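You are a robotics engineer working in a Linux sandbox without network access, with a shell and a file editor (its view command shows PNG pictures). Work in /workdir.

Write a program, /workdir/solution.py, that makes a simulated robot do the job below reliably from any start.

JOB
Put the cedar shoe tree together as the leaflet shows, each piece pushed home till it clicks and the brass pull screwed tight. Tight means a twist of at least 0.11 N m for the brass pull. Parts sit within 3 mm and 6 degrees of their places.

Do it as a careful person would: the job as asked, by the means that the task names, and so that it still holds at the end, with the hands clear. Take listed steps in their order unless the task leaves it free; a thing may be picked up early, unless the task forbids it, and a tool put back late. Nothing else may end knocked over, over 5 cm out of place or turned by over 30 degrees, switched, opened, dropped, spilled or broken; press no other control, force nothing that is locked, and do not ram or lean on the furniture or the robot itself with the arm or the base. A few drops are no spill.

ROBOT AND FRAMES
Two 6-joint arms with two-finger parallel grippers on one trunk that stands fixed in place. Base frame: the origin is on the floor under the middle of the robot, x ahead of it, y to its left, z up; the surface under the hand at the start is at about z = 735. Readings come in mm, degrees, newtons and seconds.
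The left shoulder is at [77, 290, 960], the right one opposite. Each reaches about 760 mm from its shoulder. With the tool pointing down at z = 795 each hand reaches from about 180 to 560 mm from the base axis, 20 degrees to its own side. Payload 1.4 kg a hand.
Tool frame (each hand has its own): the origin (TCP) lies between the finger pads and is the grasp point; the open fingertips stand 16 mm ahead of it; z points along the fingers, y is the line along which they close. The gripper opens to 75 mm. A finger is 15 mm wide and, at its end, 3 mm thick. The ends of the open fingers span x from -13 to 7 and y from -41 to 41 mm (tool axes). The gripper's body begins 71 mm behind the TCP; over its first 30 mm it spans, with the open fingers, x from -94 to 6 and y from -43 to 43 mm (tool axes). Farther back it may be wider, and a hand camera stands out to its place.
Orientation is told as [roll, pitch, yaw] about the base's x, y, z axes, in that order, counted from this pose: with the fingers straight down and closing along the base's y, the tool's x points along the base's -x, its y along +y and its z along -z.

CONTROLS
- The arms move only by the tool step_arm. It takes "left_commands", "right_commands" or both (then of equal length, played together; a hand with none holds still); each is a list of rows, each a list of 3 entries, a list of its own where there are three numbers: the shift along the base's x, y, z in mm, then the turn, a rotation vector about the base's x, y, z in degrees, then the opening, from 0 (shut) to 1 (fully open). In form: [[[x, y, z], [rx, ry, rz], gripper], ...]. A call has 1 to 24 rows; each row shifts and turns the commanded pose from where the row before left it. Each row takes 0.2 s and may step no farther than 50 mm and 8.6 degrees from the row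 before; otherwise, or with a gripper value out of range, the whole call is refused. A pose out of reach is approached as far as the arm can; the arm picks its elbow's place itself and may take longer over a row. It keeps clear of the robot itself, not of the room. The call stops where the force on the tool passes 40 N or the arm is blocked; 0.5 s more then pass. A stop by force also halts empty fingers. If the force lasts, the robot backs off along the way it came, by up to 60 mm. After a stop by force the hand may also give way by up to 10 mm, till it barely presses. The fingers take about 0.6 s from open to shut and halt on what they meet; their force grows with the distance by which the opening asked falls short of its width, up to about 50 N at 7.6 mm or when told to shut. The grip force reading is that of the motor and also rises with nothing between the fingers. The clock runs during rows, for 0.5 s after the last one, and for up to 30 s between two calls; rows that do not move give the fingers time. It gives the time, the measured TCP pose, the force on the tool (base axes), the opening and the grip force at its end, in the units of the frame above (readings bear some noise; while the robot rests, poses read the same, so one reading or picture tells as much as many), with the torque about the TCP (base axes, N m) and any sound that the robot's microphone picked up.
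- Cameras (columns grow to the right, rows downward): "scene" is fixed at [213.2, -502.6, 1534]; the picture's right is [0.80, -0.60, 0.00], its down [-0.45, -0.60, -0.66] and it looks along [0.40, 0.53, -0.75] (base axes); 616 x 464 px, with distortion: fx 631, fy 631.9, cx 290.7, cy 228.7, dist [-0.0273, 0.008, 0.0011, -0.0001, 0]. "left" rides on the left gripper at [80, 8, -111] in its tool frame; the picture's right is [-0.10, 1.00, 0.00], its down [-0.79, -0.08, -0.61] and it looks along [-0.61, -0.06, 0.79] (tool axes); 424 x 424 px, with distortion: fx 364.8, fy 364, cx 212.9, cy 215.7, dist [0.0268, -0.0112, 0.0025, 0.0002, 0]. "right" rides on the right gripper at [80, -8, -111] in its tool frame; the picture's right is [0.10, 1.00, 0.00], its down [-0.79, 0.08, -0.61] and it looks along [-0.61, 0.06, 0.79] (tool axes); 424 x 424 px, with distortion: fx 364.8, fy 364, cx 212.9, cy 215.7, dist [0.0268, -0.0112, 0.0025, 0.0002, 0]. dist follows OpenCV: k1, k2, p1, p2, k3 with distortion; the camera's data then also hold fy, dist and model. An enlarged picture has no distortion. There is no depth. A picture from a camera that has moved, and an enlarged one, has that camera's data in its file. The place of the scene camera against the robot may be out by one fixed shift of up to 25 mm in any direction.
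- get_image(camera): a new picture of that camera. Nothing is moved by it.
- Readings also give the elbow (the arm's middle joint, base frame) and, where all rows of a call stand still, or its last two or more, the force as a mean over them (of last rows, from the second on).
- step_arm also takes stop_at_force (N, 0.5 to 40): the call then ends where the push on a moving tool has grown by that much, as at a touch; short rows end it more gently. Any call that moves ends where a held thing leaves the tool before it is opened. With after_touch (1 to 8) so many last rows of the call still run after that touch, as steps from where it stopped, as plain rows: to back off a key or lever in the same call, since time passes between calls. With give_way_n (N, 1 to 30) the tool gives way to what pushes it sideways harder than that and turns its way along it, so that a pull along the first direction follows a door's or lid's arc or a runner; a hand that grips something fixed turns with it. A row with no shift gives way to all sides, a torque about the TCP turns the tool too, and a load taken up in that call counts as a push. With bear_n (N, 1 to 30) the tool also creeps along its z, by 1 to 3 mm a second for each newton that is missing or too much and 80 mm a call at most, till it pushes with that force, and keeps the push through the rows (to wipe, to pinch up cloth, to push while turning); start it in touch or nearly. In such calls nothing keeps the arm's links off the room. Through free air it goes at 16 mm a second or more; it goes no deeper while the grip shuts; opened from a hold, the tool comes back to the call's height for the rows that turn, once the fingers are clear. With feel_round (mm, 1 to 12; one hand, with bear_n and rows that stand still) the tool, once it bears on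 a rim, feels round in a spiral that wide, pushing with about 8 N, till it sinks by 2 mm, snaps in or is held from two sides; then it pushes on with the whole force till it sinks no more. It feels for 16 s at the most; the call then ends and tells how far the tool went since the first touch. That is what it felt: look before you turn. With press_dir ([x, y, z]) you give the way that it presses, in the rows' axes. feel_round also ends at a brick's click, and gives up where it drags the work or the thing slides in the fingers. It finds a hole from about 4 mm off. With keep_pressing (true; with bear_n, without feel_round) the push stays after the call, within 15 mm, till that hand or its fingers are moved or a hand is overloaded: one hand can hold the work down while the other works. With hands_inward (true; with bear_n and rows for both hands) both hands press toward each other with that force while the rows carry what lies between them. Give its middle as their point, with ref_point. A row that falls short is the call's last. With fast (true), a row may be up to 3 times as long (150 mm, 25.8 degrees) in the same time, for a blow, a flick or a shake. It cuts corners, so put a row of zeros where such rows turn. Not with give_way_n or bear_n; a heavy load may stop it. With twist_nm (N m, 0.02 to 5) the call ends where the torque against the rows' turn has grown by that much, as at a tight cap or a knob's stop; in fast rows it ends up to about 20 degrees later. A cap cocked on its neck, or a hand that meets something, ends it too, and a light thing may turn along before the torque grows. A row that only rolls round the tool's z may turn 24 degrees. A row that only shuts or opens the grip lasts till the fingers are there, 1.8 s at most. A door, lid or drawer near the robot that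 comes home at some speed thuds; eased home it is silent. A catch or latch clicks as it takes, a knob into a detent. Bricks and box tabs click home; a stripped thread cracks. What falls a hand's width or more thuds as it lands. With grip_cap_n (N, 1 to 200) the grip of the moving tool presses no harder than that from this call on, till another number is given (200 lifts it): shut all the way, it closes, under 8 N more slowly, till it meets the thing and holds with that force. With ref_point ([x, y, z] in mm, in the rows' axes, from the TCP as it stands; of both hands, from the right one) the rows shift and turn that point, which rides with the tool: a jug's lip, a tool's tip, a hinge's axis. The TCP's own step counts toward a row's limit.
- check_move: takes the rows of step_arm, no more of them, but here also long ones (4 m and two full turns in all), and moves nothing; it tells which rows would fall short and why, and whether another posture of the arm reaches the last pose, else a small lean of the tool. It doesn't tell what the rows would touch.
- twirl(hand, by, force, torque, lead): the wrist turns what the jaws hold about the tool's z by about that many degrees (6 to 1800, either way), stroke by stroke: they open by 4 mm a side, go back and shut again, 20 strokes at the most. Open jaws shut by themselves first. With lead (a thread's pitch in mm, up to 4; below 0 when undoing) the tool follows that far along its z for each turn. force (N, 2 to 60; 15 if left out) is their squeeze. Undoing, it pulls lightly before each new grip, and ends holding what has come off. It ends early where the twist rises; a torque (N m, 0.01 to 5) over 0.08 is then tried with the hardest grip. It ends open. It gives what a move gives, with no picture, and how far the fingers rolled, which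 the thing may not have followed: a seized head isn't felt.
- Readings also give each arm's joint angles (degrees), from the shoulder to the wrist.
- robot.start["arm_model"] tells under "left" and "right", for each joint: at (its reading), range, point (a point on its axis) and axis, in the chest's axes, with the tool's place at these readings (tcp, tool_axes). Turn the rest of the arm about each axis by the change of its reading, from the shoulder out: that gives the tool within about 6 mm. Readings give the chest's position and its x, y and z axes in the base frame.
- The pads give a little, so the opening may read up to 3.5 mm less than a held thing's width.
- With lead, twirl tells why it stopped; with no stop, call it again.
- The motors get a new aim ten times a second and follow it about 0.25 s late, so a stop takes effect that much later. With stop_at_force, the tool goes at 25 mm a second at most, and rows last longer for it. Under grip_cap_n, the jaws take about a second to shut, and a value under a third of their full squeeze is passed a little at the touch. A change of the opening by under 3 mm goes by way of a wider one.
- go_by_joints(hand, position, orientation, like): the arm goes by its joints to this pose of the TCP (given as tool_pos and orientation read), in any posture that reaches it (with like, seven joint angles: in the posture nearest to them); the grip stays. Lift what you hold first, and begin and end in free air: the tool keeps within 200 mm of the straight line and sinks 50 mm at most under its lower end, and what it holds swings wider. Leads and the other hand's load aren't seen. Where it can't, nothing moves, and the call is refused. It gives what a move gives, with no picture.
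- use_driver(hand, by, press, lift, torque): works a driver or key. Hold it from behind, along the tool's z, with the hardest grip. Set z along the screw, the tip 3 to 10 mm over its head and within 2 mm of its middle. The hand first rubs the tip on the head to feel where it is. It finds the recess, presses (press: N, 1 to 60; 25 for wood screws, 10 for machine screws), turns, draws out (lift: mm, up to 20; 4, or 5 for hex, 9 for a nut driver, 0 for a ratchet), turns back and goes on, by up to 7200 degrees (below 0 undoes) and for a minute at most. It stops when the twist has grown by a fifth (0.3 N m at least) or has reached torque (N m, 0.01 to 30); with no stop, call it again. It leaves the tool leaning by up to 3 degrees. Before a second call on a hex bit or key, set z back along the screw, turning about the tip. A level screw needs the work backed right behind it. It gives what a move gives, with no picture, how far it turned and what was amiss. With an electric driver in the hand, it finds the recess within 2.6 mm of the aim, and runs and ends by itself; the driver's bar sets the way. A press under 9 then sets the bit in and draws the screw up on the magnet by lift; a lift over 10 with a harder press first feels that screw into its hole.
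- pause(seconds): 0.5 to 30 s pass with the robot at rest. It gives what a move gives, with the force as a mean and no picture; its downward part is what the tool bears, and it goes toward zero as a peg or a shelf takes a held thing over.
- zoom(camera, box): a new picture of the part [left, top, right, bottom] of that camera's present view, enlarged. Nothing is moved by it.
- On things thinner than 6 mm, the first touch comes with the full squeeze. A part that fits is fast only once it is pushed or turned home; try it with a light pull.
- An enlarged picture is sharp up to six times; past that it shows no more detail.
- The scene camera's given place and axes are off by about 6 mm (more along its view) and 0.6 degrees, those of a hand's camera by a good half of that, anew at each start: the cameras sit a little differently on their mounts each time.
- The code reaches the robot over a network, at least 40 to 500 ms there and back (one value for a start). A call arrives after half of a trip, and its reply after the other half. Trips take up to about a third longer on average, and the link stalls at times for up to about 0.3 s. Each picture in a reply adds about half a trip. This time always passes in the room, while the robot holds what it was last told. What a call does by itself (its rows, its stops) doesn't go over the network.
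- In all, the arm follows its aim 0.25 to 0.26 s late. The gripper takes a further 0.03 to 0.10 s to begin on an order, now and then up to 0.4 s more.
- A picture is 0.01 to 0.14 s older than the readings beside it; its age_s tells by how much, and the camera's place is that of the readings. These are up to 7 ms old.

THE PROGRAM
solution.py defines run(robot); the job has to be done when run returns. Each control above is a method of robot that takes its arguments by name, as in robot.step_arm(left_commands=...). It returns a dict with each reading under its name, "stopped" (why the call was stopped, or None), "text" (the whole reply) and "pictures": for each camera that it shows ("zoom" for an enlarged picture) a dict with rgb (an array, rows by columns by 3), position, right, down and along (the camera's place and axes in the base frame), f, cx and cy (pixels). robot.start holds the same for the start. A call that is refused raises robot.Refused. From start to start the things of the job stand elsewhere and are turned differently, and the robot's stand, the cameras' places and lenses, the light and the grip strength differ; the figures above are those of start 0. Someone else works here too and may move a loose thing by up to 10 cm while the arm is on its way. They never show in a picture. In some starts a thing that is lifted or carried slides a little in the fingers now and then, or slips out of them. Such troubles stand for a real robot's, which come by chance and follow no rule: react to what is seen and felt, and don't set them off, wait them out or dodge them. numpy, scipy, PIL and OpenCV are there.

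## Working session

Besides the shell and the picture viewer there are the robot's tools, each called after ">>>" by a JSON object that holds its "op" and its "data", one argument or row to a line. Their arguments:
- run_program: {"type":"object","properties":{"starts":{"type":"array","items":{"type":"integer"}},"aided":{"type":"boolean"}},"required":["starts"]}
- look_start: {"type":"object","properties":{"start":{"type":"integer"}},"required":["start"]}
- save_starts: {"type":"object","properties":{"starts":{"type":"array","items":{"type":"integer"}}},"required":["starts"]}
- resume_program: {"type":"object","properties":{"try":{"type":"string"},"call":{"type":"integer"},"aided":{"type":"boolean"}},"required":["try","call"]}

Start 0 reads:
t: 0.0
left_tool_pos: [304.5, 126.3, 962.8]
left_orientation: [0.5, 1.4, -0.2]
left_force: [-0.2, -0.8, 0.1]
left_ft_torque: [0.01, 0.01, 0.01]
left_finger_gap: 75.1
left_grip_force: 0.0
left_joint angles: [30.9, 15.6, 0.0, 90.9, 75.0, 89.7, 30.7]
left_elbow: [137.9, 253.0, 1213.9]
right_tool_pos: [301.1, -143.2, 962.9]
right_orientation: [0.3, 0.2, 0.0]
right_force: [-0.1, -0.2, 0.1]
right_ft_torque: [0.0, -0.01, -0.02]
right_finger_gap: 75.1
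right_grip_force: 0.1
right_joint angles: [28.6, 11.7, 0.0, 95.6, 72.7, 89.7, 28.6]
right_elbow: [124.1, -265.0, 1218.2]
chest position: [-0.1, -0.2, 960.0]
chest axes: [[1.0, -0.0004, 0.0], [0.0004, 1.0, 0.0], [0.0, 0.0, 1.0]]
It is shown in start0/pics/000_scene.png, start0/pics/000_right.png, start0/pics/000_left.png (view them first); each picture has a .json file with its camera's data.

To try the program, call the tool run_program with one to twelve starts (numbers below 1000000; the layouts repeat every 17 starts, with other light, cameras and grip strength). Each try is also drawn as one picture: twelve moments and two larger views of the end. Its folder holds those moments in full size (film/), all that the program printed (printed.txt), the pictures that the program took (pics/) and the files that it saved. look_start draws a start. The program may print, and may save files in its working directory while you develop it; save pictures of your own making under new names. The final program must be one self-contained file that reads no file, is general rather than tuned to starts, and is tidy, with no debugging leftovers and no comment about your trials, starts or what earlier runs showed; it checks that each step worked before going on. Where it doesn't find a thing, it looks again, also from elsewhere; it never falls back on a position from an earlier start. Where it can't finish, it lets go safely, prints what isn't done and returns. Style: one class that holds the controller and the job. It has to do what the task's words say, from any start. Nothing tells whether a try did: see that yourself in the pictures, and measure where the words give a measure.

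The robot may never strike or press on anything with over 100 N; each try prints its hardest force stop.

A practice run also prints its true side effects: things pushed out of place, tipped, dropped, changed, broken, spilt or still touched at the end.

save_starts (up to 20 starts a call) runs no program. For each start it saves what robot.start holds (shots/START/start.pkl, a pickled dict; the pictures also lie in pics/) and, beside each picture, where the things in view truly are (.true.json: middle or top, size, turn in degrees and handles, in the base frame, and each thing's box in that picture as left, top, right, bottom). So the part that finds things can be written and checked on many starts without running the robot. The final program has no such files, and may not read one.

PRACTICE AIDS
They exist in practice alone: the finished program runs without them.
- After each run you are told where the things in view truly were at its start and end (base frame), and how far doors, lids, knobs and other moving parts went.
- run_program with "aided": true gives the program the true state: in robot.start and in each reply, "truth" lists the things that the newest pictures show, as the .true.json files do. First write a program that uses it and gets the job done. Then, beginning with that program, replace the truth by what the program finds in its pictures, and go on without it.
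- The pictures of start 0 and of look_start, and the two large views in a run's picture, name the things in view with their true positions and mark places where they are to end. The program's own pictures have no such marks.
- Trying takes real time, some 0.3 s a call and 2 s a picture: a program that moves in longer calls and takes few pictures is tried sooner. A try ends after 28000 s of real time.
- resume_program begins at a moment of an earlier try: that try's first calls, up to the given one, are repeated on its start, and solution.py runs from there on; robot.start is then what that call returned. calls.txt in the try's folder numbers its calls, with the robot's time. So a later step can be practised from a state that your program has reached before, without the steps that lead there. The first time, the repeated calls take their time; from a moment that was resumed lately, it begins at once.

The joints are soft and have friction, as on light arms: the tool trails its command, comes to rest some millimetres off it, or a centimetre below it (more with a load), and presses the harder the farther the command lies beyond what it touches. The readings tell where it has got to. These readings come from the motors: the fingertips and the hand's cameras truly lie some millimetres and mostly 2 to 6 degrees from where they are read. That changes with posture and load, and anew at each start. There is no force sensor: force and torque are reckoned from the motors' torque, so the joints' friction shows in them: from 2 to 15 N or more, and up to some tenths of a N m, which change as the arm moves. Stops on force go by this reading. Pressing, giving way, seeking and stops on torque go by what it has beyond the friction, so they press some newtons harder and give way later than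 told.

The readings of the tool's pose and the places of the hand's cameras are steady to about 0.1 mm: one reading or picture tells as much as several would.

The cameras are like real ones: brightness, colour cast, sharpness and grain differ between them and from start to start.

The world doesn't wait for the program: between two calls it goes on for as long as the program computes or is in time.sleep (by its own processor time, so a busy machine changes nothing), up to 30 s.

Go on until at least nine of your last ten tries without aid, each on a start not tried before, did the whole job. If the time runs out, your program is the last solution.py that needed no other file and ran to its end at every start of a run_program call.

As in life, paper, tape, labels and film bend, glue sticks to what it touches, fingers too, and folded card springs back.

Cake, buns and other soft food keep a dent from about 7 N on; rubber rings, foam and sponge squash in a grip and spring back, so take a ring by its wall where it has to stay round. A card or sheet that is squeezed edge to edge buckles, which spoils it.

```bash
cd /workdir; ls -laR . | head -50; cat start0/pics/*.json; nproc; free -g; python3 -V
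```

```text
.:
total 16
drwxr-xr-x  4 agent agent 4096 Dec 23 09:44 .
drwxr-xr-x 22 root  root  4096 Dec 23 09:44 ..
drwxr-xr-x  2 agent agent 4096 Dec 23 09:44 pics
drwxr-xr-x  3 agent agent 4096 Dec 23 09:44 start0

./pics:
total 8
drwxr-xr-x 2 agent agent 4096 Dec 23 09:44 .
drwxr-xr-x 4 agent agent 4096 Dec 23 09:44 ..

./start0:
total 12
drwxr-xr-x 3 agent agent 4096 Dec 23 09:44 .
drwxr-xr-x 4 agent agent 4096 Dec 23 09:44 ..
drwxr-xr-x 2 agent agent 4096 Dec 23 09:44 pics

./start0/pics:
total 904
drwxr-xr-x 2 agent agent   4096 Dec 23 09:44 .
drwxr-xr-x 3 agent agent   4096 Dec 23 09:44 ..
-rw-r--r-- 1 agent agent    275 Jan  1  1970 000_left.json
-rw-r--r-- 1 agent agent 226629 Jan  1  1970 000_left.png
-rw-r--r-- 1 agent agent    275 Jan  1  1970 000_right.json
-rw-r--r-- 1 agent agent 214255 Jan  1  1970 000_right.png
-rw-r--r-- 1 agent agent    275 Jan  1  1970 000_scene.json
-rw-r--r-- 1 agent agent 457623 Jan  1  1970 000_scene.png
{"position": [226.3, 133.7, 1076.3], "right": [0.1007, 0.9949, 0.0085], "down": [0.8013, -0.0862, 0.5922], "along": [0.5898, -0.0528, -0.8058], "f": 364.8, "cx": 212.9, "cy": 215.7, "fy": 364.0, "dist": [0.0268, -0.0112, 0.0025, 0.0002, 0], "model": "radial", "age_s": 0.101}{"position": [221.5, -151.8, 1073.2], "right": [-0.0978, 0.9952, 0.0065], "down": [0.7882, 0.0735, 0.6109], "along": [0.6075, 0.0649, -0.7917], "f": 364.8, "cx": 212.9, "cy": 215.7, "fy": 364.0, "dist": [0.0268, -0.0112, 0.0025, 0.0002, 0], "model": "radial", "age_s": 0.078}{"position": [213.2, -502.6, 1534.0], "right": [0.8016, -0.5979, 0.0], "down": [-0.4487, -0.6016, -0.6609], "along": [0.3952, 0.5297, -0.7505], "f": 631.0, "cx": 290.7, "cy": 228.7, "fy": 631.9, "dist": [-0.0273, 0.008, 0.0011, -0.0001, 0], "model": "radial", "age_s": 0.067}2
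               total        used        free      shared  buff/cache   available
Mem:               3           0           3           0           0           3
Swap:              0           0           0
Python 3.13.15
```

View /workdir/start0/pics/000_scene.png

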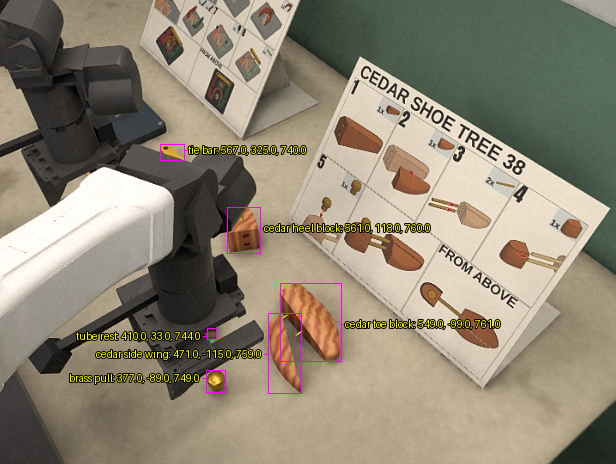

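View /workdir/start0/pics/000_right.png

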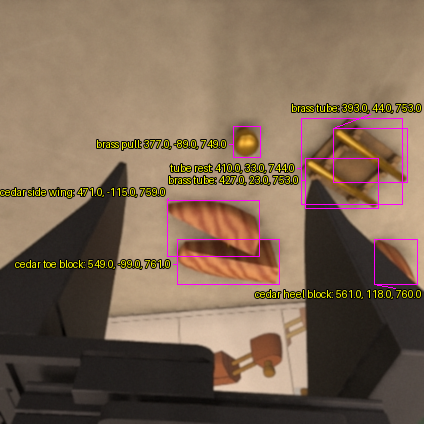

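View /workdir/start0/pics/000_left.png

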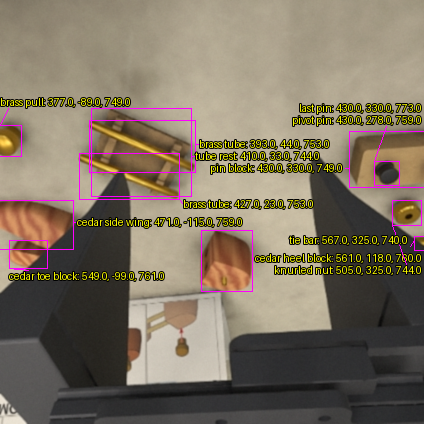

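>>> {"op": "save_starts", "data": {
  "starts": [0,1,2,3,4,5,6,7,8,9,10,11,12,13,14,15,16]
}}

```text
shots/0: start.pkl, pics/000_scene.true.json, pics/000_right.true.json, pics/000_left.true.json
shots/1: start.pkl, pics/000_scene.true.json, pics/000_right.true.json, pics/000_left.true.json
shots/2: start.pkl, pics/000_scene.true.json, pics/000_right.true.json, pics/000_left.true.json
shots/3: start.pkl, pics/000_scene.true.json, pics/000_right.true.json, pics/000_left.true.json
shots/4: start.pkl, pics/000_scene.true.json, pics/000_right.true.json, pics/000_left.true.json
shots/5: start.pkl, pics/000_scene.true.json, pics/000_right.true.json, pics/000_left.true.json
shots/6: start.pkl, pics/000_scene.true.json, pics/000_right.true.json, pics/000_left.true.json
shots/7: start.pkl, pics/000_scene.true.json, pics/000_right.true.json, pics/000_left.true.json
shots/8: start.pkl, pics/000_scene.true.json, pics/000_right.true.json, pics/000_left.true.json
shots/9: start.pkl, pics/000_scene.true.json, pics/000_right.true.json, pics/000_left.true.json
shots/10: start.pkl, pics/000_scene.true.json, pics/000_right.true.json, pics/000_left.true.json
shots/11: start.pkl, pics/000_scene.true.json, pics/000_right.true.json, pics/000_left.true.json
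shots/12: start.pkl, pics/000_scene.true.json, pics/000_right.true.json, pics/000_left.true.json
shots/13: start.pkl, pics/000_scene.true.json, pics/000_right.true.json, pics/000_left.true.json
shots/14: start.pkl, pics/000_scene.true.json, pics/000_right.true.json, pics/000_left.true.json
shots/15: start.pkl, pics/000_scene.true.json, pics/000_right.true.json, pics/000_left.true.json
shots/16: start.pkl, pics/000_scene.true.json, pics/000_right.true.json, pics/000_left.true.json
```

>>> {"op": "look_start", "data": {
  "start": 1
}}

```text
t: 0.0
left_tool_pos: [316.2, 107.6, 993.9]
left_orientation: [-1.0, -0.4, -0.2]
left_force: [0.0, -0.3, -0.2]
left_ft_torque: [-0.02, -0.02, -0.02]
left_finger_gap: 75.0
left_grip_force: 0.0
left_joint angles: [32.4, 18.0, 0.0, 80.4, 80.7, 89.4, 32.1]
left_elbow: [146.2, 244.9, 1210.9]
right_tool_pos: [247.3, -480.6, 989.6]
right_orientation: [-1.3, 0.2, -0.2]
right_force: [-0.3, 0.5, 0.2]
right_ft_torque: [0.0, -0.02, 0.01]
right_finger_gap: 75.0
right_grip_force: 0.0
right_joint angles: [-37.3, 4.1, 0.0, 98.2, 77.0, 91.2, -37.1]
right_elbow: [90.9, -324.0, 1223.1]
chest position: [0.0, 0.1, 960.0]
chest axes: [[1.0, -0.0004, 0.0], [0.0004, 1.0, 0.0], [0.0, 0.0, 1.0]]
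pictures: runs/002_start1/pics/000_scene.png, runs/002_start1/pics/000_right.png, runs/002_start1/pics/000_left.png
```

```bash
cd /workdir; ls shots/0 shots/0/pics; cat shots/0/pics/000_scene.true.json; echo; cat shots/0/pics/000_left.true.json; echo; python3 -c "
import pickle
s=pickle.load(open('shots/0/start.pkl','rb'))
for k,v in s.items():
    if k=='pictures':
        for c,p in v.items():
            print(c,{a:(b if a!='rgb' else b.shape) for a,b in p.items()})
    else: print(k,':',v)
"; pip list 2>/dev/null
```

```text
shots/0:
pics
start.pkl

shots/0/pics:
000_left.json
000_left.png
000_left.true.json
000_right.json
000_right.png
000_right.true.json
000_scene.json
000_scene.png
000_scene.true.json
{"time_s": 0.0, "things": [{"name": "cedar toe block", "centre": [549.0, -99.0, 761.0], "size": [52.0, 53.0, 118.0], "yaw": -168.0, "tilt": 90, "foot_top_z": [735.0, 787.0], "box": [280, 283, 341, 361]}, {"name": "cedar side wing", "centre": [471.0, -115.0, 759.0], "size": [49.0, 104.0, 25.0], "yaw": -71.0, "tilt": 90, "foot_top_z": [735.0, 784.0], "box": [268, 313, 301, 393]}, {"name": "brass tube", "centre": [393.0, 44.0, 753.0], "size": [9.0, 9.0, 107.0], "yaw": 148.0, "tilt": 90, "foot_top_z": [748.0, 758.0]}, {"name": "brass tube", "centre": [427.0, 23.0, 753.0], "size": [9.0, 9.0, 107.0], "yaw": 148.0, "tilt": 90, "foot_top_z": [748.0, 758.0]}, {"name": "cedar heel block", "centre": [561.0, 118.0, 760.0], "size": [50.0, 53.0, 59.0], "yaw": -3.0, "tilt": 90, "foot_top_z": [735.0, 785.0], "box": [227, 207, 260, 253]}, {"name": "brass pull", "centre": [377.0, -89.0, 749.0], "size": [25.0, 25.0, 29.0], "yaw": -12.0, "tilt": 0, "foot_top_z": [735.0, 764.0], "box": [206, 370, 225, 392]}, {"name": "tube rest", "centre": [410.0, 33.0, 744.0], "size": [85.0, 70.0, 18.0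], "yaw": -122.0, "tilt": 0, "foot_top_z": [735.0, 753.0], "box": [207, 328, 216, 339]}, {"name": "pivot pin", "centre": [430.0, 278.0, 759.0], "size": [18.0, 18.0, 40.0], "yaw": 180.0, "tilt": 0, "foot_top_z": [739.0, 779.0]}, {"name": "last pin", "centre": [430.0, 330.0, 773.0], "size": [28.0, 28.0, 68.0], "yaw": 180.0, "tilt": 0, "foot_top_z": [739.0, 807.0]}, {"name": "pin block", "centre": [430.0, 330.0, 749.0], "size": [150.0, 44.0, 28.0], "yaw": -90.0, "tilt": 0, "foot_top_z": [735.0, 763.0]}, {"name": "knurled nut", "centre": [505.0, 325.0, 744.0], "size": [28.0, 28.0, 18.0], "yaw": 180.0, "tilt": 0, "foot_top_z": [735.0, 753.0]}, {"name": "tie bar", "centre": [567.0, 325.0, 740.0], "size": [148.0, 20.0, 10.0], "yaw": -88.0, "tilt": 0, "foot_top_z": [735.0, 745.0], "box": [160, 144, 184, 160]}]}
{"time_s": 0.0, "things": [{"name": "cedar toe block", "centre": [549.0, -99.0, 761.0], "size": [52.0, 53.0, 118.0], "yaw": -168.0, "tilt": 90, "foot_top_z": [735.0, 787.0], "box": [9, 240, 47, 268]}, {"name": "cedar side wing", "centre": [471.0, -115.0, 759.0], "size": [49.0, 104.0, 25.0], "yaw": -71.0, "tilt": 90, "foot_top_z": [735.0, 784.0], "box": [-6, 200, 73, 249]}, {"name": "brass tube", "centre": [393.0, 44.0, 753.0], "size": [9.0, 9.0, 107.0], "yaw": 148.0, "tilt": 90, "foot_top_z": [748.0, 758.0], "box": [89, 120, 195, 172]}, {"name": "brass tube", "centre": [427.0, 23.0, 753.0], "size": [9.0, 9.0, 107.0], "yaw": 148.0, "tilt": 90, "foot_top_z": [748.0, 758.0], "box": [79, 153, 179, 199]}, {"name": "cedar heel block", "centre": [561.0, 118.0, 760.0], "size": [50.0, 53.0, 59.0], "yaw": -3.0, "tilt": 90, "foot_top_z": [735.0, 785.0], "box": [201, 230, 252, 291]}, {"name": "brass pull", "centre": [377.0, -89.0, 749.0], "size": [25.0, 25.0, 29.0], "yaw": -12.0, "tilt":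 0, "foot_top_z": [735.0, 764.0], "box": [-5, 125, 21, 156]}, {"name": "tube rest", "centre": [410.0, 33.0, 744.0], "size": [85.0, 70.0, 18.0], "yaw": -122.0, "tilt": 0, "foot_top_z": [735.0, 753.0], "box": [91, 108, 191, 196]}, {"name": "pivot pin", "centre": [430.0, 278.0, 759.0], "size": [18.0, 18.0, 40.0], "yaw": 180.0, "tilt": 0, "foot_top_z": [739.0, 779.0], "box": [374, 161, 399, 185]}, {"name": "last pin", "centre": [430.0, 330.0, 773.0], "size": [28.0, 28.0, 68.0], "yaw": 180.0, "tilt": 0, "foot_top_z": [739.0, 807.0], "box": [424, 157, 431, 181]}, {"name": "pin block", "centre": [430.0, 330.0, 749.0], "size": [150.0, 44.0, 28.0], "yaw": -90.0, "tilt": 0, "foot_top_z": [735.0, 763.0], "box": [349, 131, 431, 187]}, {"name": "knurled nut", "centre": [505.0, 325.0, 744.0], "size": [28.0, 28.0, 18.0], "yaw": 180.0, "tilt": 0, "foot_top_z": [735.0, 753.0], "box": [392, 200, 421, 225]}, {"name": "tie bar", "centre": [567.0, 325.0, 740.0], "size": [148.0, 20.0, 10.0], "yaw": -88.0, "tilt": 0, "foot_top_z": [735.0, 745.0], "box": [414, 236, 431, 250]}]}
stopped : None
text : t: 0.0
left_tool_pos: [304.5, 126.3, 962.8]
left_orientation: [0.5, 1.4, -0.2]
left_force: [-0.2, -0.8, 0.1]
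left_ft_torque: [0.01, 0.01, 0.01]
left_finger_gap: 75.1
left_grip_force: 0.0
left_joint angles: [30.9, 15.6, 0.0, 90.9, 75.0, 89.7, 30.7]
left_elbow: [137.9, 253.0, 1213.9]
right_tool_pos: [301.1, -143.2, 962.9]
right_orientation: [0.3, 0.2, 0.0]
right_force: [-0.1, -0.2, 0.1]
right_ft_torque: [0.0, -0.01, -0.02]
right_finger_gap: 75.1
right_grip_force: 0.1
right_joint angles: [28.6, 11.7, 0.0, 95.6, 72.7, 89.7, 28.6]
right_elbow: [124.1, -265.0, 1218.2]
chest position: [-0.1, -0.2, 960.0]
chest axes: [[1.0, -0.0004, 0.0], [0.0004, 1.0, 0.0], [0.0, 0.0, 1.0]]
t : 0.0
left_tool_pos : [304.5, 126.3, 962.8]
left_orientation : [0.5, 1.4, -0.2]
left_force : [-0.2, -0.8, 0.1]
left_ft_torque : [0.01, 0.01, 0.01]
left_finger_gap : 75.1
left_grip_force : 0.0
left_joint angles : [30.9, 15.6, 0.0, 90.9, 75.0, 89.7, 30.7]
left_elbow : [137.9, 253.0, 1213.9]
right_tool_pos : [301.1, -143.2, 962.9]
right_orientation : [0.3, 0.2, 0.0]
right_force : [-0.1, -0.2, 0.1]
right_ft_torque : [0.0, -0.01, -0.02]
right_finger_gap : 75.1
right_grip_force : 0.1
right_joint angles : [28.6, 11.7, 0.0, 95.6, 72.7, 89.7, 28.6]
right_elbow : [124.1, -265.0, 1218.2]
chest position : [-0.1, -0.2, 960.0]
chest axes : [[1.0, -0.0004, 0.0], [0.0004, 1.0, 0.0], [0.0, 0.0, 1.0]]
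scene {'position': array([ 213.2, -502.6, 1534. ]), 'right': array([ 0.8016, -0.5979,  0.    ]), 'down': array([-0.4487, -0.6016, -0.6609]), 'along': array([ 0.3952,  0.5297, -0.7505]), 'f': 631.0, 'cx': 290.7, 'cy': 228.7, 'fy': 631.9, 'dist': array([-0.0273,  0.008 ,  0.0011, -0.0001,  0.    ]), 'model': 'radial', 'age_s': 0.067, 'rgb': (464, 616, 3)}
right {'position': array([ 221.5, -151.8, 1073.2]), 'right': array([-0.0978,  0.9952,  0.0065]), 'down': array([0.7882, 0.0735, 0.6109]), 'along': array([ 0.6075,  0.0649, -0.7917]), 'f': 364.8, 'cx': 212.9, 'cy': 215.7, 'fy': 364.0, 'dist': array([ 0.0268, -0.0112,  0.0025,  0.0002,  0.    ]), 'model': 'radial', 'age_s': 0.078, 'rgb': (424, 424, 3)}
left {'position': array([ 226.3,  133.7, 1076.3]), 'right': array([0.1007, 0.9949, 0.0085]), 'down': array([ 0.8013, -0.0862,  0.5922]), 'along': array([ 0.5898, -0.0528, -0.8058]), 'f': 364.8, 'cx': 212.9, 'cy': 215.7, 'fy': 364.0, 'dist': array([ 0.0268, -0.0112,  0.0025,  0.0002,  0.    ]), 'model': 'radial', 'age_s': 0.101, 'rgb': (424, 424, 3)}
arm_model : {'left': {'at': [30.92, 15.64, 0.0, 90.88, 74.97, 89.75, 30.74], 'range': [[-148.0, 173.0], [-88.0, 118.0], [0.0, 0.0], [2.0, 175.0], [-88.0, 88.0], [2.0, 178.0], [-118.0, 118.0]], 'point': [[60.0, 300.0, -40.9], [77.1, 289.7, 0.0], [77.1, 289.7, 0.0], [138.2, 253.1, 254.2], [354.4, 123.7, 242.1], [386.6, 104.4, 167.0], [351.9, 125.0, 132.8]], 'axis': [[0.0, 0.0, -1.0], [0.5138, 0.8579, 0.0], [0.0, 0.0, 0.0], [0.5138, 0.8579, 0.0], [0.5138, 0.8579, 0.0], [0.8576, -0.5137, -0.0261], [0.0246, -0.0096, 0.9997]], 'slides': [False, False, False, False, False, False, False], 'tcp': [304.6, 126.4, 2.9], 'tool_axes': [[-0.9997, 0.003, 0.0246], [0.0032, 1.0, 0.0095], [-0.0246, 0.0096, -0.9997]]}, 'right': {'at': [28.62, 11.72,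 0.0, 95.57, 72.71, 89.66, 28.6], 'range': [[-148.0, 173.0], [-88.0, 118.0], [0.0, 0.0], [2.0, 175.0], [-88.0, 88.0], [2.0, 178.0], [-118.0, 118.0]], 'point': [[60.0, -300.0, -40.9], [77.5, -290.4, 0.0], [77.5, -290.4, 0.0], [124.6, -264.7, 258.5], [345.6, -144.1, 243.0], [380.3, -125.2, 169.0], [345.5, -143.9, 133.7]], 'axis': [[0.0, 0.0, 1.0], [-0.4791, 0.8778, 0.0], [0.0, 0.0, 0.0], [-0.4791, 0.8778, 0.0], [-0.4791, 0.8778, 0.0], [-0.8778, -0.4791, 0.0], [-0.0028, 0.0052, -1.0]], 'slides': [False, False, False, False, False, False, False], 'tcp': [301.1, -143.3, 2.8], 'tool_axes': [[-1.0, -0.0004, 0.0028], [-0.0004, 1.0, 0.0052], [-0.0028, 0.0052, -1.0]]}}
```

View /workdir/runs/002_start1/pics/000_scene.png

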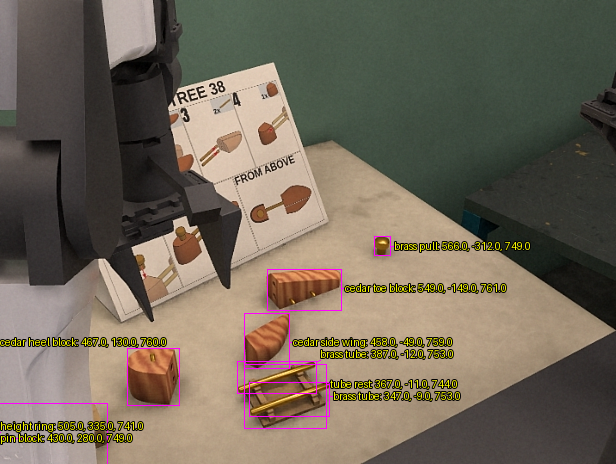

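```bash
cd /workdir; mkdir -p tools scratch; cat > tools/mont.py <<'E'
import sys, cv2, numpy as np
def montage(ims, cols, w=None):
    if w: ims=[cv2.resize(i,(w,int(i.shape[0]*w/i.shape[1])),interpolation=cv2.INTER_AREA if w<i.shape[1] else cv2.INTER_CUBIC) for i in ims]
    H=max(i.shape[0] for i in ims); W=max(i.shape[1] for i in ims)
    rows=(len(ims)+cols-1)//cols
    o=np.zeros((rows*H,cols*W,3),np.uint8)
    for k,i in enumerate(ims):
        o[k//cols*H:k//cols*H+i.shape[0],k%cols*W:k%cols*W+i.shape[1]]=i
    return o
if __name__=='__main__':
    out=sys.argv[1]; cols=int(sys.argv[2]); w=int(sys.argv[3])
    cv2.imwrite(out,montage([cv2.imread(f) for f in sys.argv[4:]],cols,w or None))
E
python3 - <<'E'
import pickle,cv2,json,sys,numpy as np
sys.path.insert(0,'tools')
from mont import montage
ims=[]
for s in range(17):
    st=pickle.load(open(f'shots/{s}/start.pkl','rb'))
    p=st['pictures']['scene']
    im=p['rgb'][...,::-1].copy(); cv2.putText(im,str(s),(5,25),0,1,(0,255,255),2); ims.append(im)
    print(s,'cam',p['position'],p['along'],p['f'],im.shape,'L',st['left_tool_pos'],'R',st['right_tool_pos'])
    th={}
    for c in ('scene','left','right'):
        for t in json.load(open(f'shots/{s}/pics/000_{c}.true.json'))['things']:
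            th[(t['name'],tuple(t['centre']))]=t
    for t in th.values(): print('    ',t['name'],t['centre'],t['size'],t['yaw'],t['tilt'])
cv2.imwrite('scratch/sc_a.png',montage(ims[:9],3))
cv2.imwrite('scratch/sc_b.png',montage(ims[9:],3))
E
```

```text
0 cam [ 213.2 -502.6 1534. ] [ 0.3952  0.5297 -0.7505] 631.0 (464, 616, 3) L [304.5, 126.3, 962.8] R [301.1, -143.2, 962.9]
     cedar toe block [549.0, -99.0, 761.0] [52.0, 53.0, 118.0] -168.0 90
     cedar side wing [471.0, -115.0, 759.0] [49.0, 104.0, 25.0] -71.0 90
     brass tube [393.0, 44.0, 753.0] [9.0, 9.0, 107.0] 148.0 90
     brass tube [427.0, 23.0, 753.0] [9.0, 9.0, 107.0] 148.0 90
     cedar heel block [561.0, 118.0, 760.0] [50.0, 53.0, 59.0] -3.0 90
     brass pull [377.0, -89.0, 749.0] [25.0, 25.0, 29.0] -12.0 0
     tube rest [410.0, 33.0, 744.0] [85.0, 70.0, 18.0] -122.0 0
     pivot pin [430.0, 278.0, 759.0] [18.0, 18.0, 40.0] 180.0 0
     last pin [430.0, 330.0, 773.0] [28.0, 28.0, 68.0] 180.0 0
     pin block [430.0, 330.0, 749.0] [150.0, 44.0, 28.0] -90.0 0
     knurled nut [505.0, 325.0, 744.0] [28.0, 28.0, 18.0] 180.0 0
     tie bar [567.0, 325.0, 740.0] [148.0, 20.0, 10.0] -88.0 0
1 cam [-140.6  256.1 1350.4] [ 0.7321 -0.4141 -0.5409] 631.0 (464, 616, 3) L [316.2, 107.6, 993.9] R [247.3, -480.6, 989.6]
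     cedar toe block [549.0, -149.0, 761.0] [52.0, 53.0, 118.0] -168.0 90
     cedar side wing [458.0, -49.0, 759.0] [49.0, 104.0, 25.0] -23.0 90
     brass tube [347.0, -9.0, 753.0] [9.0, 9.0, 107.0] 175.0 90
     brass tube [387.0, -12.0, 753.0] [9.0, 9.0, 107.0] 175.0 90
     cedar heel block [467.0, 130.0, 760.0] [50.0, 53.0, 59.0] -11.0 90
     brass pull [566.0, -312.0, 749.0] [25.0, 25.0, 29.0] -77.0 0
     pivot pin [430.0, 228.0, 759.0] [18.0, 18.0, 40.0] 180.0 0
     tube rest [367.0, -11.0, 744.0] [85.0, 70.0, 18.0] -95.0 0
     last pin [430.0, 280.0, 773.0] [28.0, 28.0, 68.0] 180.0 0
     pin block [430.0, 280.0, 749.0] [150.0, 44.0, 28.0] -90.0 0
     pivot pin [430.0, 332.0, 759.0] [18.0, 18.0, 40.0] 180.0 0
     height ring [505.0, 335.0, 741.0] [36.0, 36.0, 12.0] 180.0 0
     tie bar [567.0, 275.0, 740.0] [148.0, 20.0, 10.0] -88.0 0
2 cam [ 266.8  540.6 1042.4] [ 0.2064 -0.9569 -0.2044] 631.0 (464, 616, 3) L [270.8, 43.2, 963.1] R [319.4, -232.5, 962.9]
     cedar toe block [549.0, -249.0, 761.0] [52.0, 53.0, 118.0] -168.0 90
     cedar side wing [442.0, -255.0, 759.0] [49.0, 104.0, 25.0] -78.0 90
     brass tube [459.0, -73.0, 753.0] [9.0, 9.0, 107.0] -170.0 90
     brass tube [498.0, -65.0, 753.0] [9.0, 9.0, 107.0] -170.0 90
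     cedar heel block [518.0, 44.0, 760.0] [50.0, 53.0, 59.0] 18.0 90
     brass pull [443.0, -459.0, 749.0] [25.0, 25.0, 29.0] -68.0 0
     pivot pin [430.0, 128.0, 759.0] [18.0, 18.0, 40.0] 180.0 0
     last pin [430.0, 180.0, 773.0] [28.0, 28.0, 68.0] 180.0 0
     pin block [430.0, 180.0, 749.0] [150.0, 44.0, 28.0] -90.0 0
     pivot pin [430.0, 232.0, 759.0] [18.0, 18.0, 40.0] 180.0 0
     tube rest [479.0, -69.0, 744.0] [85.0, 70.0, 18.0] -80.0 0
     knurled nut [505.0, 175.0, 744.0] [28.0, 28.0, 18.0] 180.0 0
     tie bar [567.0, 175.0, 740.0] [148.0, 20.0, 10.0] -88.0 0
     shoe tree leaflet [690.0, -186.0, 868.0] [420.0, 193.0, 265.0] -91.0 0
3 cam [-148.2  958.8 1892.9] [ 0.3607 -0.6593 -0.6597] 631.0 (464, 616, 3) L [308.6, 132.2, 999.1] R [270.1, -447.6, 960.9]
     cedar toe block [549.0, -49.0, 761.0] [52.0, 53.0, 118.0] -168.0 90
     cedar side wing [513.0, -188.0, 759.0] [49.0, 104.0, 25.0] -40.0 90
     brass tube [379.0, 108.0, 753.0] [9.0, 9.0, 107.0] -154.0 90
     brass tube [415.0, 125.0, 753.0] [9.0, 9.0, 107.0] -154.0 90
     cedar heel block [521.0, 112.0, 760.0] [50.0, 53.0, 59.0] 4.0 90
     brass pull [392.0, -120.0, 749.0] [25.0, 25.0, 29.0] 135.0 0
     tube rest [398.0, 117.0, 744.0] [85.0, 70.0, 18.0] -64.0 0
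     pivot pin [430.0, 328.0, 759.0] [18.0, 18.0, 40.0] 180.0 0
     last pin [430.0, 380.0, 773.0] [28.0, 28.0, 68.0] 180.0 0
     pin block [430.0, 380.0, 749.0] [150.0, 44.0, 28.0] -90.0 0
     pivot pin [430.0, 432.0, 759.0] [18.0, 18.0, 40.0] 180.0 0
     knurled nut [505.0, 375.0, 744.0] [28.0, 28.0, 18.0] 180.0 0
     tie bar [567.0, 375.0, 740.0] [148.0, 20.0, 10.0] -88.0 0
     height ring [505.0, 435.0, 741.0] [36.0, 36.0, 12.0] 180.0 0
4 cam [ 309.1 -561.9 1546. ] [ 0.2727  0.5688 -0.776 ] 631.0 (464, 616, 3) L [256.7, 467.1, 1019.5] R [297.8, -152.4, 994.1]
     cedar toe block [549.0, -99.0, 761.0] [52.0, 53.0, 118.0] -168.0 90
     cedar side wing [452.0, -161.0, 759.0] [49.0, 104.0, 25.0] -59.0 90
     brass tube [525.0, 75.0, 753.0] [9.0, 9.0, 107.0] 173.0 90
     brass tube [565.0, 70.0, 753.0] [9.0, 9.0, 107.0] 173.0 90
     cedar heel block [444.0, 153.0, 760.0] [50.0, 53.0, 59.0] -12.0 90
     brass pull [631.0, -109.0, 749.0] [25.0, 25.0, 29.0] 40.0 0
     pivot pin [430.0, 382.0, 759.0] [18.0, 18.0, 40.0] 180.0 0
     pin block [430.0, 330.0, 749.0] [150.0, 44.0, 28.0] -90.0 0
     pivot pin [430.0, 278.0, 759.0] [18.0, 18.0, 40.0] 180.0 0
     height ring [505.0, 385.0, 741.0] [36.0, 36.0, 12.0] 180.0 0
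     knurled nut [505.0, 325.0, 744.0] [28.0, 28.0, 18.0] 180.0 0
     tube rest [545.0, 72.0, 744.0] [85.0, 70.0, 18.0] -97.0 0
     clamp arm [498.0, 696.0, 748.0] [41.0, 161.0, 27.0] -93.0 0
     tie bar [567.0, 325.0, 740.0] [148.0, 20.0, 10.0] -88.0 0
5 cam [ 207.9 -602.7 1501.2] [ 0.3374  0.5424 -0.7694] 631.0 (464, 616, 3) L [315.6, 106.5, 985.5] R [295.1, -155.7, 1027.3]
     cedar toe block [549.0, -149.0, 761.0] [52.0, 53.0, 118.0] -168.0 90
     cedar side wing [474.0, -129.0, 759.0] [49.0, 104.0, 25.0] -44.0 90
     brass tube [373.0, -9.0, 753.0] [9.0, 9.0, 107.0] -147.0 90
     brass tube [407.0, 13.0, 753.0] [9.0, 9.0, 107.0] -147.0 90
     cedar heel block [516.0, 119.0, 760.0] [50.0, 53.0, 59.0] 22.0 90
     brass pull [450.0, -330.0, 749.0] [25.0, 25.0, 29.0] -148.0 0
     pivot pin [430.0, 228.0, 759.0] [18.0, 18.0, 40.0] 180.0 0
     tube rest [391.0, 3.0, 744.0] [85.0, 70.0, 18.0] -57.0 0
     last pin [430.0, 280.0, 773.0] [28.0, 28.0, 68.0] 180.0 0
     pin block [430.0, 280.0, 749.0] [150.0, 44.0, 28.0] -90.0 0
     pivot pin [430.0, 332.0, 759.0] [18.0, 18.0, 40.0] 180.0 0
     knurled nut [505.0, 275.0, 744.0] [28.0, 28.0, 18.0] 180.0 0
     height ring [505.0, 335.0, 741.0] [36.0, 36.0, 12.0] 180.0 0
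     tie bar [567.0, 275.0, 740.0] [148.0, 20.0, 10.0] -88.0 0
6 cam [ 231.5 -262.  1720.6] [ 0.1872  0.3469 -0.919 ] 631.0 (464, 616, 3) L [336.9, 208.0, 985.7] R [282.9, -432.5, 961.6]
     cedar toe block [499.0, -49.0, 761.0] [52.0, 53.0, 118.0] -168.0 90
     cedar side wing [484.0, -184.0, 759.0] [49.0, 104.0, 25.0] -12.0 90
     brass tube [361.0, 142.0, 753.0] [9.0, 9.0, 107.0] 142.0 90
     brass tube [392.0, 117.0, 753.0] [9.0, 9.0, 107.0] 142.0 90
     cedar heel block [517.0, 211.0, 760.0] [50.0, 53.0, 59.0] 32.0 90
     brass pull [580.0, 14.0, 749.0] [25.0, 25.0, 29.0] 82.0 0
     pivot pin [380.0, 328.0, 759.0] [18.0, 18.0, 40.0] 180.0 0
     tube rest [377.0, 129.0, 744.0] [85.0, 70.0, 18.0] -128.0 0
     last pin [380.0, 380.0, 773.0] [28.0, 28.0, 68.0] 180.0 0
     pin block [380.0, 380.0, 749.0] [150.0, 44.0, 28.0] -90.0 0
     knurled nut [455.0, 375.0, 744.0] [28.0, 28.0, 18.0] 180.0 0
     tie bar [517.0, 375.0, 740.0] [148.0, 20.0, 10.0] -88.0 0
     height ring [455.0, 435.0, 741.0] [36.0, 36.0, 12.0] 180.0 0
7 cam [ 148.4  593.3 1064.5] [ 0.3679 -0.8995 -0.2356] 631.0 (464, 616, 3) L [308.6, 127.4, 963.1] R [253.5, -475.9, 1001.6]
     cedar toe block [599.0, -149.0, 761.0] [52.0, 53.0, 118.0] -168.0 90
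     cedar side wing [504.0, -201.0, 759.0] [49.0, 104.0, 25.0] -12.0 90
     brass tube [398.0, -2.0, 753.0] [9.0, 9.0, 107.0] 174.0 90
     brass tube [437.0, -6.0, 753.0] [9.0, 9.0, 107.0] 174.0 90
     cedar heel block [488.0, 148.0, 760.0] [50.0, 53.0, 59.0] -15.0 90
     brass pull [532.0, -291.0, 749.0] [25.0, 25.0, 29.0] -12.0 0
     pivot pin [480.0, 228.0, 759.0] [18.0, 18.0, 40.0] 180.0 0
     tube rest [418.0, -4.0, 744.0] [85.0, 70.0, 18.0] -96.0 0
     last pin [480.0, 280.0, 773.0] [28.0, 28.0, 68.0] 180.0 0
     pin block [480.0, 280.0, 749.0] [150.0, 44.0, 28.0] -90.0 0
     pivot pin [480.0, 332.0, 759.0] [18.0, 18.0, 40.0] 180.0 0
     knurled nut [555.0, 275.0, 744.0] [28.0, 28.0, 18.0] 180.0 0
     height ring [555.0, 335.0, 741.0] [36.0, 36.0, 12.0] 180.0 0
     tie bar [617.0, 275.0, 740.0] [148.0, 20.0, 10.0] -88.0 0
8 cam [ 459.5  515.3 1344.5] [ 0.095  -0.8197 -0.5648] 631.0 (464, 616, 3) L [272.0, 31.9, 963.2] R [217.8, -508.8, 961.8]
     cedar toe block [599.0, -249.0, 761.0] [52.0, 53.0, 118.0] -168.0 90
     cedar side wing [512.0, -284.0, 759.0] [49.0, 104.0, 25.0] -27.0 90
     brass tube [478.0, -103.0, 753.0] [9.0, 9.0, 107.0] 163.0 90
     brass tube [517.0, -115.0, 753.0] [9.0, 9.0, 107.0] 163.0 90
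     cedar heel block [538.0, 35.0, 760.0] [50.0, 53.0, 59.0] -14.0 90
     brass pull [515.0, -396.0, 749.0] [25.0, 25.0, 29.0] 22.0 0
     pivot pin [480.0, 128.0, 759.0] [18.0, 18.0, 40.0] 180.0 0
     pin block [480.0, 180.0, 749.0] [150.0, 44.0, 28.0] -90.0 0
     tube rest [498.0, -109.0, 744.0] [85.0, 70.0, 18.0] -107.0 0
     pivot pin [480.0, 232.0, 759.0] [18.0, 18.0, 40.0] 180.0 0
     tie bar [617.0, 175.0, 740.0] [148.0, 20.0, 10.0] -88.0 0
9 cam [  11.4  540.4 1086.2] [ 0.611 -0.728 -0.311] 631.0 (464, 616, 3) L [304.3, 140.8, 984.6] R [266.5, -453.9, 992.4]
     cedar toe block [499.0, -99.0, 761.0] [52.0, 53.0, 118.0] -168.0 90
     cedar side wing [434.0, -178.0, 759.0] [49.0, 104.0, 25.0] -53.0 90
     brass tube [399.0, 62.0, 753.0] [9.0, 9.0, 107.0] 171.0 90
     brass tube [438.0, 56.0, 753.0] [9.0, 9.0, 107.0] 171.0 90
     cedar heel block [443.0, 183.0, 760.0] [50.0, 53.0, 59.0] 26.0 90
     brass pull [333.0, -120.0, 749.0] [25.0, 25.0, 29.0] 51.0 0
     pivot pin [380.0, 278.0, 759.0] [18.0, 18.0, 40.0] 180.0 0
     tube rest [419.0, 59.0, 744.0] [85.0, 70.0, 18.0] -99.0 0
     last pin [380.0, 330.0, 773.0] [28.0, 28.0, 68.0] 180.0 0
     pin block [380.0, 330.0, 749.0] [150.0, 44.0, 28.0] -90.0 0
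     knurled nut [455.0, 325.0, 744.0] [28.0, 28.0, 18.0] 180.0 0
     tie bar [517.0, 325.0, 740.0] [148.0, 20.0, 10.0] -88.0 0
     height ring [455.0, 385.0, 741.0] [36.0, 36.0, 12.0] 180.0 0
10 cam [ 266.4 -105.8 1752.3] [ 0.1441 -0.0344 -0.989 ] 458.9 (464, 616, 3) L [323.0, 88.9, 962.6] R [338.3, -204.1, 962.8]
     cedar toe block [549.0, -149.0, 761.0] [52.0, 53.0, 118.0] -168.0 90
     cedar side wing [430.0, -150.0, 759.0] [49.0, 104.0, 25.0] -50.0 90
     brass tube [321.0, -60.0, 753.0] [9.0, 9.0, 107.0] -173.0 90
     brass tube [361.0, -55.0, 753.0] [9.0, 9.0, 107.0] -173.0 90
     cedar heel block [493.0, 116.0, 760.0] [50.0, 53.0, 59.0] -10.0 90
     brass pull [561.0, -300.0, 749.0] [25.0, 25.0, 29.0] -40.0 0
     pivot pin [430.0, 228.0, 759.0] [18.0, 18.0, 40.0] 180.0 0
     tube rest [341.0, -57.0, 744.0] [85.0, 70.0, 18.0] -83.0 0
     last pin [430.0, 280.0, 773.0] [28.0, 28.0, 68.0] 180.0 0
     pin block [430.0, 280.0, 749.0] [150.0, 44.0, 28.0] -90.0 0
     knurled nut [505.0, 275.0, 744.0] [28.0, 28.0, 18.0] 180.0 0
     height ring [505.0, 335.0, 741.0] [36.0, 36.0, 12.0] 180.0 0
     tie bar [567.0, 275.0, 740.0] [148.0, 20.0, 10.0] -88.0 0
11 cam [ 423.6  546.9 1342.1] [ 0.0504 -0.8114 -0.5823] 596.9 (464, 616, 3) L [320.2, 84.4, 963.9] R [291.8, -162.6, 1001.8]
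     cedar toe block [599.0, -199.0, 761.0] [52.0, 53.0, 118.0] -168.0 90
     cedar side wing [493.0, -188.0, 759.0] [49.0, 104.0, 25.0] -57.0 90
     brass tube [473.0, -13.0, 753.0] [9.0, 9.0, 107.0] 177.0 90
     brass tube [513.0, -15.0, 753.0] [9.0, 9.0, 107.0] 177.0 90
     cedar heel block [494.0, 106.0, 760.0] [50.0, 53.0, 59.0] 33.0 90
     brass pull [595.0, -86.0, 749.0] [25.0, 25.0, 29.0] 34.0 0
     pivot pin [480.0, 178.0, 759.0] [18.0, 18.0, 40.0] 180.0 0
     last pin [480.0, 230.0, 773.0] [28.0, 28.0, 68.0] 180.0 0
     tube rest [493.0, -14.0, 744.0] [85.0, 70.0, 18.0] -93.0 0
     pin block [480.0, 230.0, 749.0] [150.0, 44.0, 28.0] -90.0 0
     pivot pin [480.0, 282.0, 759.0] [18.0, 18.0, 40.0] 180.0 0
     knurled nut [555.0, 225.0, 744.0] [28.0, 28.0, 18.0] 180.0 0
     height ring [555.0, 285.0, 741.0] [36.0, 36.0, 12.0] 180.0 0
     tie bar [617.0, 225.0, 740.0] [148.0, 20.0, 10.0] -88.0 0
12 cam [ 432.4 -559.8 1430.9] [ 0.0778  0.6649 -0.7428] 553.3 (464, 616, 3) L [303.7, 142.4, 962.9] R [340.6, -200.5, 962.6]
     cedar toe block [549.0, -149.0, 761.0] [52.0, 53.0, 118.0] -168.0 90
     cedar side wing [492.0, -238.0, 759.0] [49.0, 104.0, 25.0] -47.0 90
     brass tube [498.0, 22.0, 753.0] [9.0, 9.0, 107.0] -149.0 90
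     brass tube [532.0, 42.0, 753.0] [9.0, 9.0, 107.0] -149.0 90
     cedar heel block [558.0, 143.0, 760.0] [50.0, 53.0, 59.0] 27.0 90
     brass pull [393.0, -201.0, 749.0] [25.0, 25.0, 29.0] -79.0 0
     pivot pin [430.0, 228.0, 759.0] [18.0, 18.0, 40.0] 180.0 0
     last pin [430.0, 280.0, 773.0] [28.0, 28.0, 68.0] 180.0 0
     pin block [430.0, 280.0, 749.0] [150.0, 44.0, 28.0] -90.0 0
     pivot pin [430.0, 332.0, 759.0] [18.0, 18.0, 40.0] 180.0 0
     tube rest [515.0, 32.0, 744.0] [85.0, 70.0, 18.0] -59.0 0
     height ring [505.0, 335.0, 741.0] [36.0, 36.0, 12.0] 180.0 0
     tie bar [567.0, 275.0, 740.0] [148.0, 20.0, 10.0] -88.0 0
13 cam [ 237.2  607.2 1093.9] [ 0.2878 -0.9203 -0.2649] 631.0 (464, 616, 3) L [259.4, 79.5, 1011.2] R [338.9, -201.9, 962.6]
     cedar toe block [549.0, -199.0, 761.0] [52.0, 53.0, 118.0] -168.0 90
     cedar side wing [462.0, -225.0, 759.0] [49.0, 104.0, 25.0] -17.0 90
     brass tube [504.0, -35.0, 753.0] [9.0, 9.0, 107.0] -166.0 90
     brass tube [543.0, -26.0, 753.0] [9.0, 9.0, 107.0] -166.0 90
     cedar heel block [480.0, 98.0, 760.0] [50.0, 53.0, 59.0] 8.0 90
     brass pull [445.0, -105.0, 749.0] [25.0, 25.0, 29.0] 64.0 0
     pivot pin [430.0, 178.0, 759.0] [18.0, 18.0, 40.0] 180.0 0
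     last pin [430.0, 230.0, 773.0] [28.0, 28.0, 68.0] 180.0 0
     tube rest [524.0, -31.0, 744.0] [85.0, 70.0, 18.0] -76.0 0
     pin block [430.0, 230.0, 749.0] [150.0, 44.0, 28.0] -90.0 0
     pivot pin [430.0, 282.0, 759.0] [18.0, 18.0, 40.0] 180.0 0
     knurled nut [505.0, 225.0, 744.0] [28.0, 28.0, 18.0] 180.0 0
     height ring [505.0, 285.0, 741.0] [36.0, 36.0, 12.0] 180.0 0
     shoe tree leaflet [735.0, -117.0, 868.0] [420.0, 193.0, 265.0] -93.0 0
     tie bar [567.0, 225.0, 740.0] [148.0, 20.0, 10.0] -88.0 0
14 cam [ 454.9 -819.6 1327.2] [ 0.0891  0.8698 -0.4853] 631.0 (464, 616, 3) L [296.3, 153.5, 995.6] R [262.1, -458.8, 1004.2]
     cedar toe block [549.0, -99.0, 761.0] [52.0, 53.0, 118.0] -168.0 90
     cedar side wing [440.0, -141.0, 759.0] [49.0, 104.0, 25.0] -48.0 90
     brass tube [399.0, 17.0, 753.0] [9.0, 9.0, 107.0] -158.0 90
     brass tube [436.0, 32.0, 753.0] [9.0, 9.0, 107.0] -158.0 90
     cedar heel block [531.0, 190.0, 760.0] [50.0, 53.0, 59.0] 25.0 90
     brass pull [514.0, 4.0, 749.0] [25.0, 25.0, 29.0] -18.0 0
     pivot pin [430.0, 278.0, 759.0] [18.0, 18.0, 40.0] 180.0 0
     tube rest [418.0, 24.0, 744.0] [85.0, 70.0, 18.0] -68.0 0
     last pin [430.0, 330.0, 773.0] [28.0, 28.0, 68.0] 180.0 0
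     pin block [430.0, 330.0, 749.0] [150.0, 44.0, 28.0] -90.0 0
     pivot pin [430.0, 382.0, 759.0] [18.0, 18.0, 40.0] 180.0 0
     knurled nut [505.0, 325.0, 744.0] [28.0, 28.0, 18.0] 180.0 0
     height ring [505.0, 385.0, 741.0] [36.0, 36.0, 12.0] 180.0 0
     tie bar [567.0, 325.0, 740.0] [148.0, 20.0, 10.0] -88.0 0
15 cam [ 344.2 -695.4 1439.3] [ 0.1065  0.7616 -0.6392] 559.9 (464, 616, 3) L [309.2, 129.6, 963.3] R [286.9, -170.6, 1021.1]
     cedar toe block [549.0, -149.0, 761.0] [52.0, 53.0, 118.0] -168.0 90
     cedar side wing [462.0, -71.0, 759.0] [49.0, 104.0, 25.0] -41.0 90
     brass tube [336.0, -28.0, 753.0] [9.0, 9.0, 107.0] -175.0 90
     brass tube [376.0, -25.0, 753.0] [9.0, 9.0, 107.0] -175.0 90
     cedar heel block [575.0, 136.0, 760.0] [50.0, 53.0, 59.0] -16.0 90
     brass pull [581.0, -57.0, 749.0] [25.0, 25.0, 29.0] -134.0 0
     pivot pin [430.0, 228.0, 759.0] [18.0, 18.0, 40.0] 180.0 0
     last pin [430.0, 280.0, 773.0] [28.0, 28.0, 68.0] 180.0 0
     tube rest [356.0, -26.0, 744.0] [85.0, 70.0, 18.0] -85.0 0
     pin block [430.0, 280.0, 749.0] [150.0, 44.0, 28.0] -90.0 0
     pivot pin [430.0, 332.0, 759.0] [18.0, 18.0, 40.0] 180.0 0
     knurled nut [505.0, 275.0, 744.0] [28.0, 28.0, 18.0] 180.0 0
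     height ring [505.0, 335.0, 741.0] [36.0, 36.0, 12.0] 180.0 0
     tie bar [567.0, 275.0, 740.0] [148.0, 20.0, 10.0] -88.0 0
16 cam [ 377.8  646.  1308.7] [ 0.0785 -0.8591 -0.5057] 577.4 (464, 616, 3) L [254.2, 94.6, 1005.9] R [360.3, -216.1, 962.4]
     cedar toe block [549.0, -149.0, 761.0] [52.0, 53.0, 118.0] -168.0 90
     cedar side wing [448.0, -260.0, 759.0] [49.0, 104.0, 25.0] -27.0 90
     brass tube [375.0, -38.0, 753.0] [9.0, 9.0, 107.0] -164.0 90
     brass tube [413.0, -26.0, 753.0] [9.0, 9.0, 107.0] -164.0 90
     cedar heel block [494.0, 70.0, 760.0] [50.0, 53.0, 59.0] 15.0 90
     brass pull [666.0, -281.0, 749.0] [25.0, 25.0, 29.0] 138.0 0
     tube rest [394.0, -32.0, 744.0] [85.0, 70.0, 18.0] -74.0 0
     pivot pin [430.0, 228.0, 759.0] [18.0, 18.0, 40.0] 180.0 0
     last pin [430.0, 280.0, 773.0] [28.0, 28.0, 68.0] 180.0 0
     pin block [430.0, 280.0, 749.0] [150.0, 44.0, 28.0] -90.0 0
     pivot pin [430.0, 332.0, 759.0] [18.0, 18.0, 40.0] 180.0 0
     height ring [505.0, 335.0, 741.0] [36.0, 36.0, 12.0] 180.0 0
     tie bar [567.0, 275.0, 740.0] [148.0, 20.0, 10.0] -88.0 0
```

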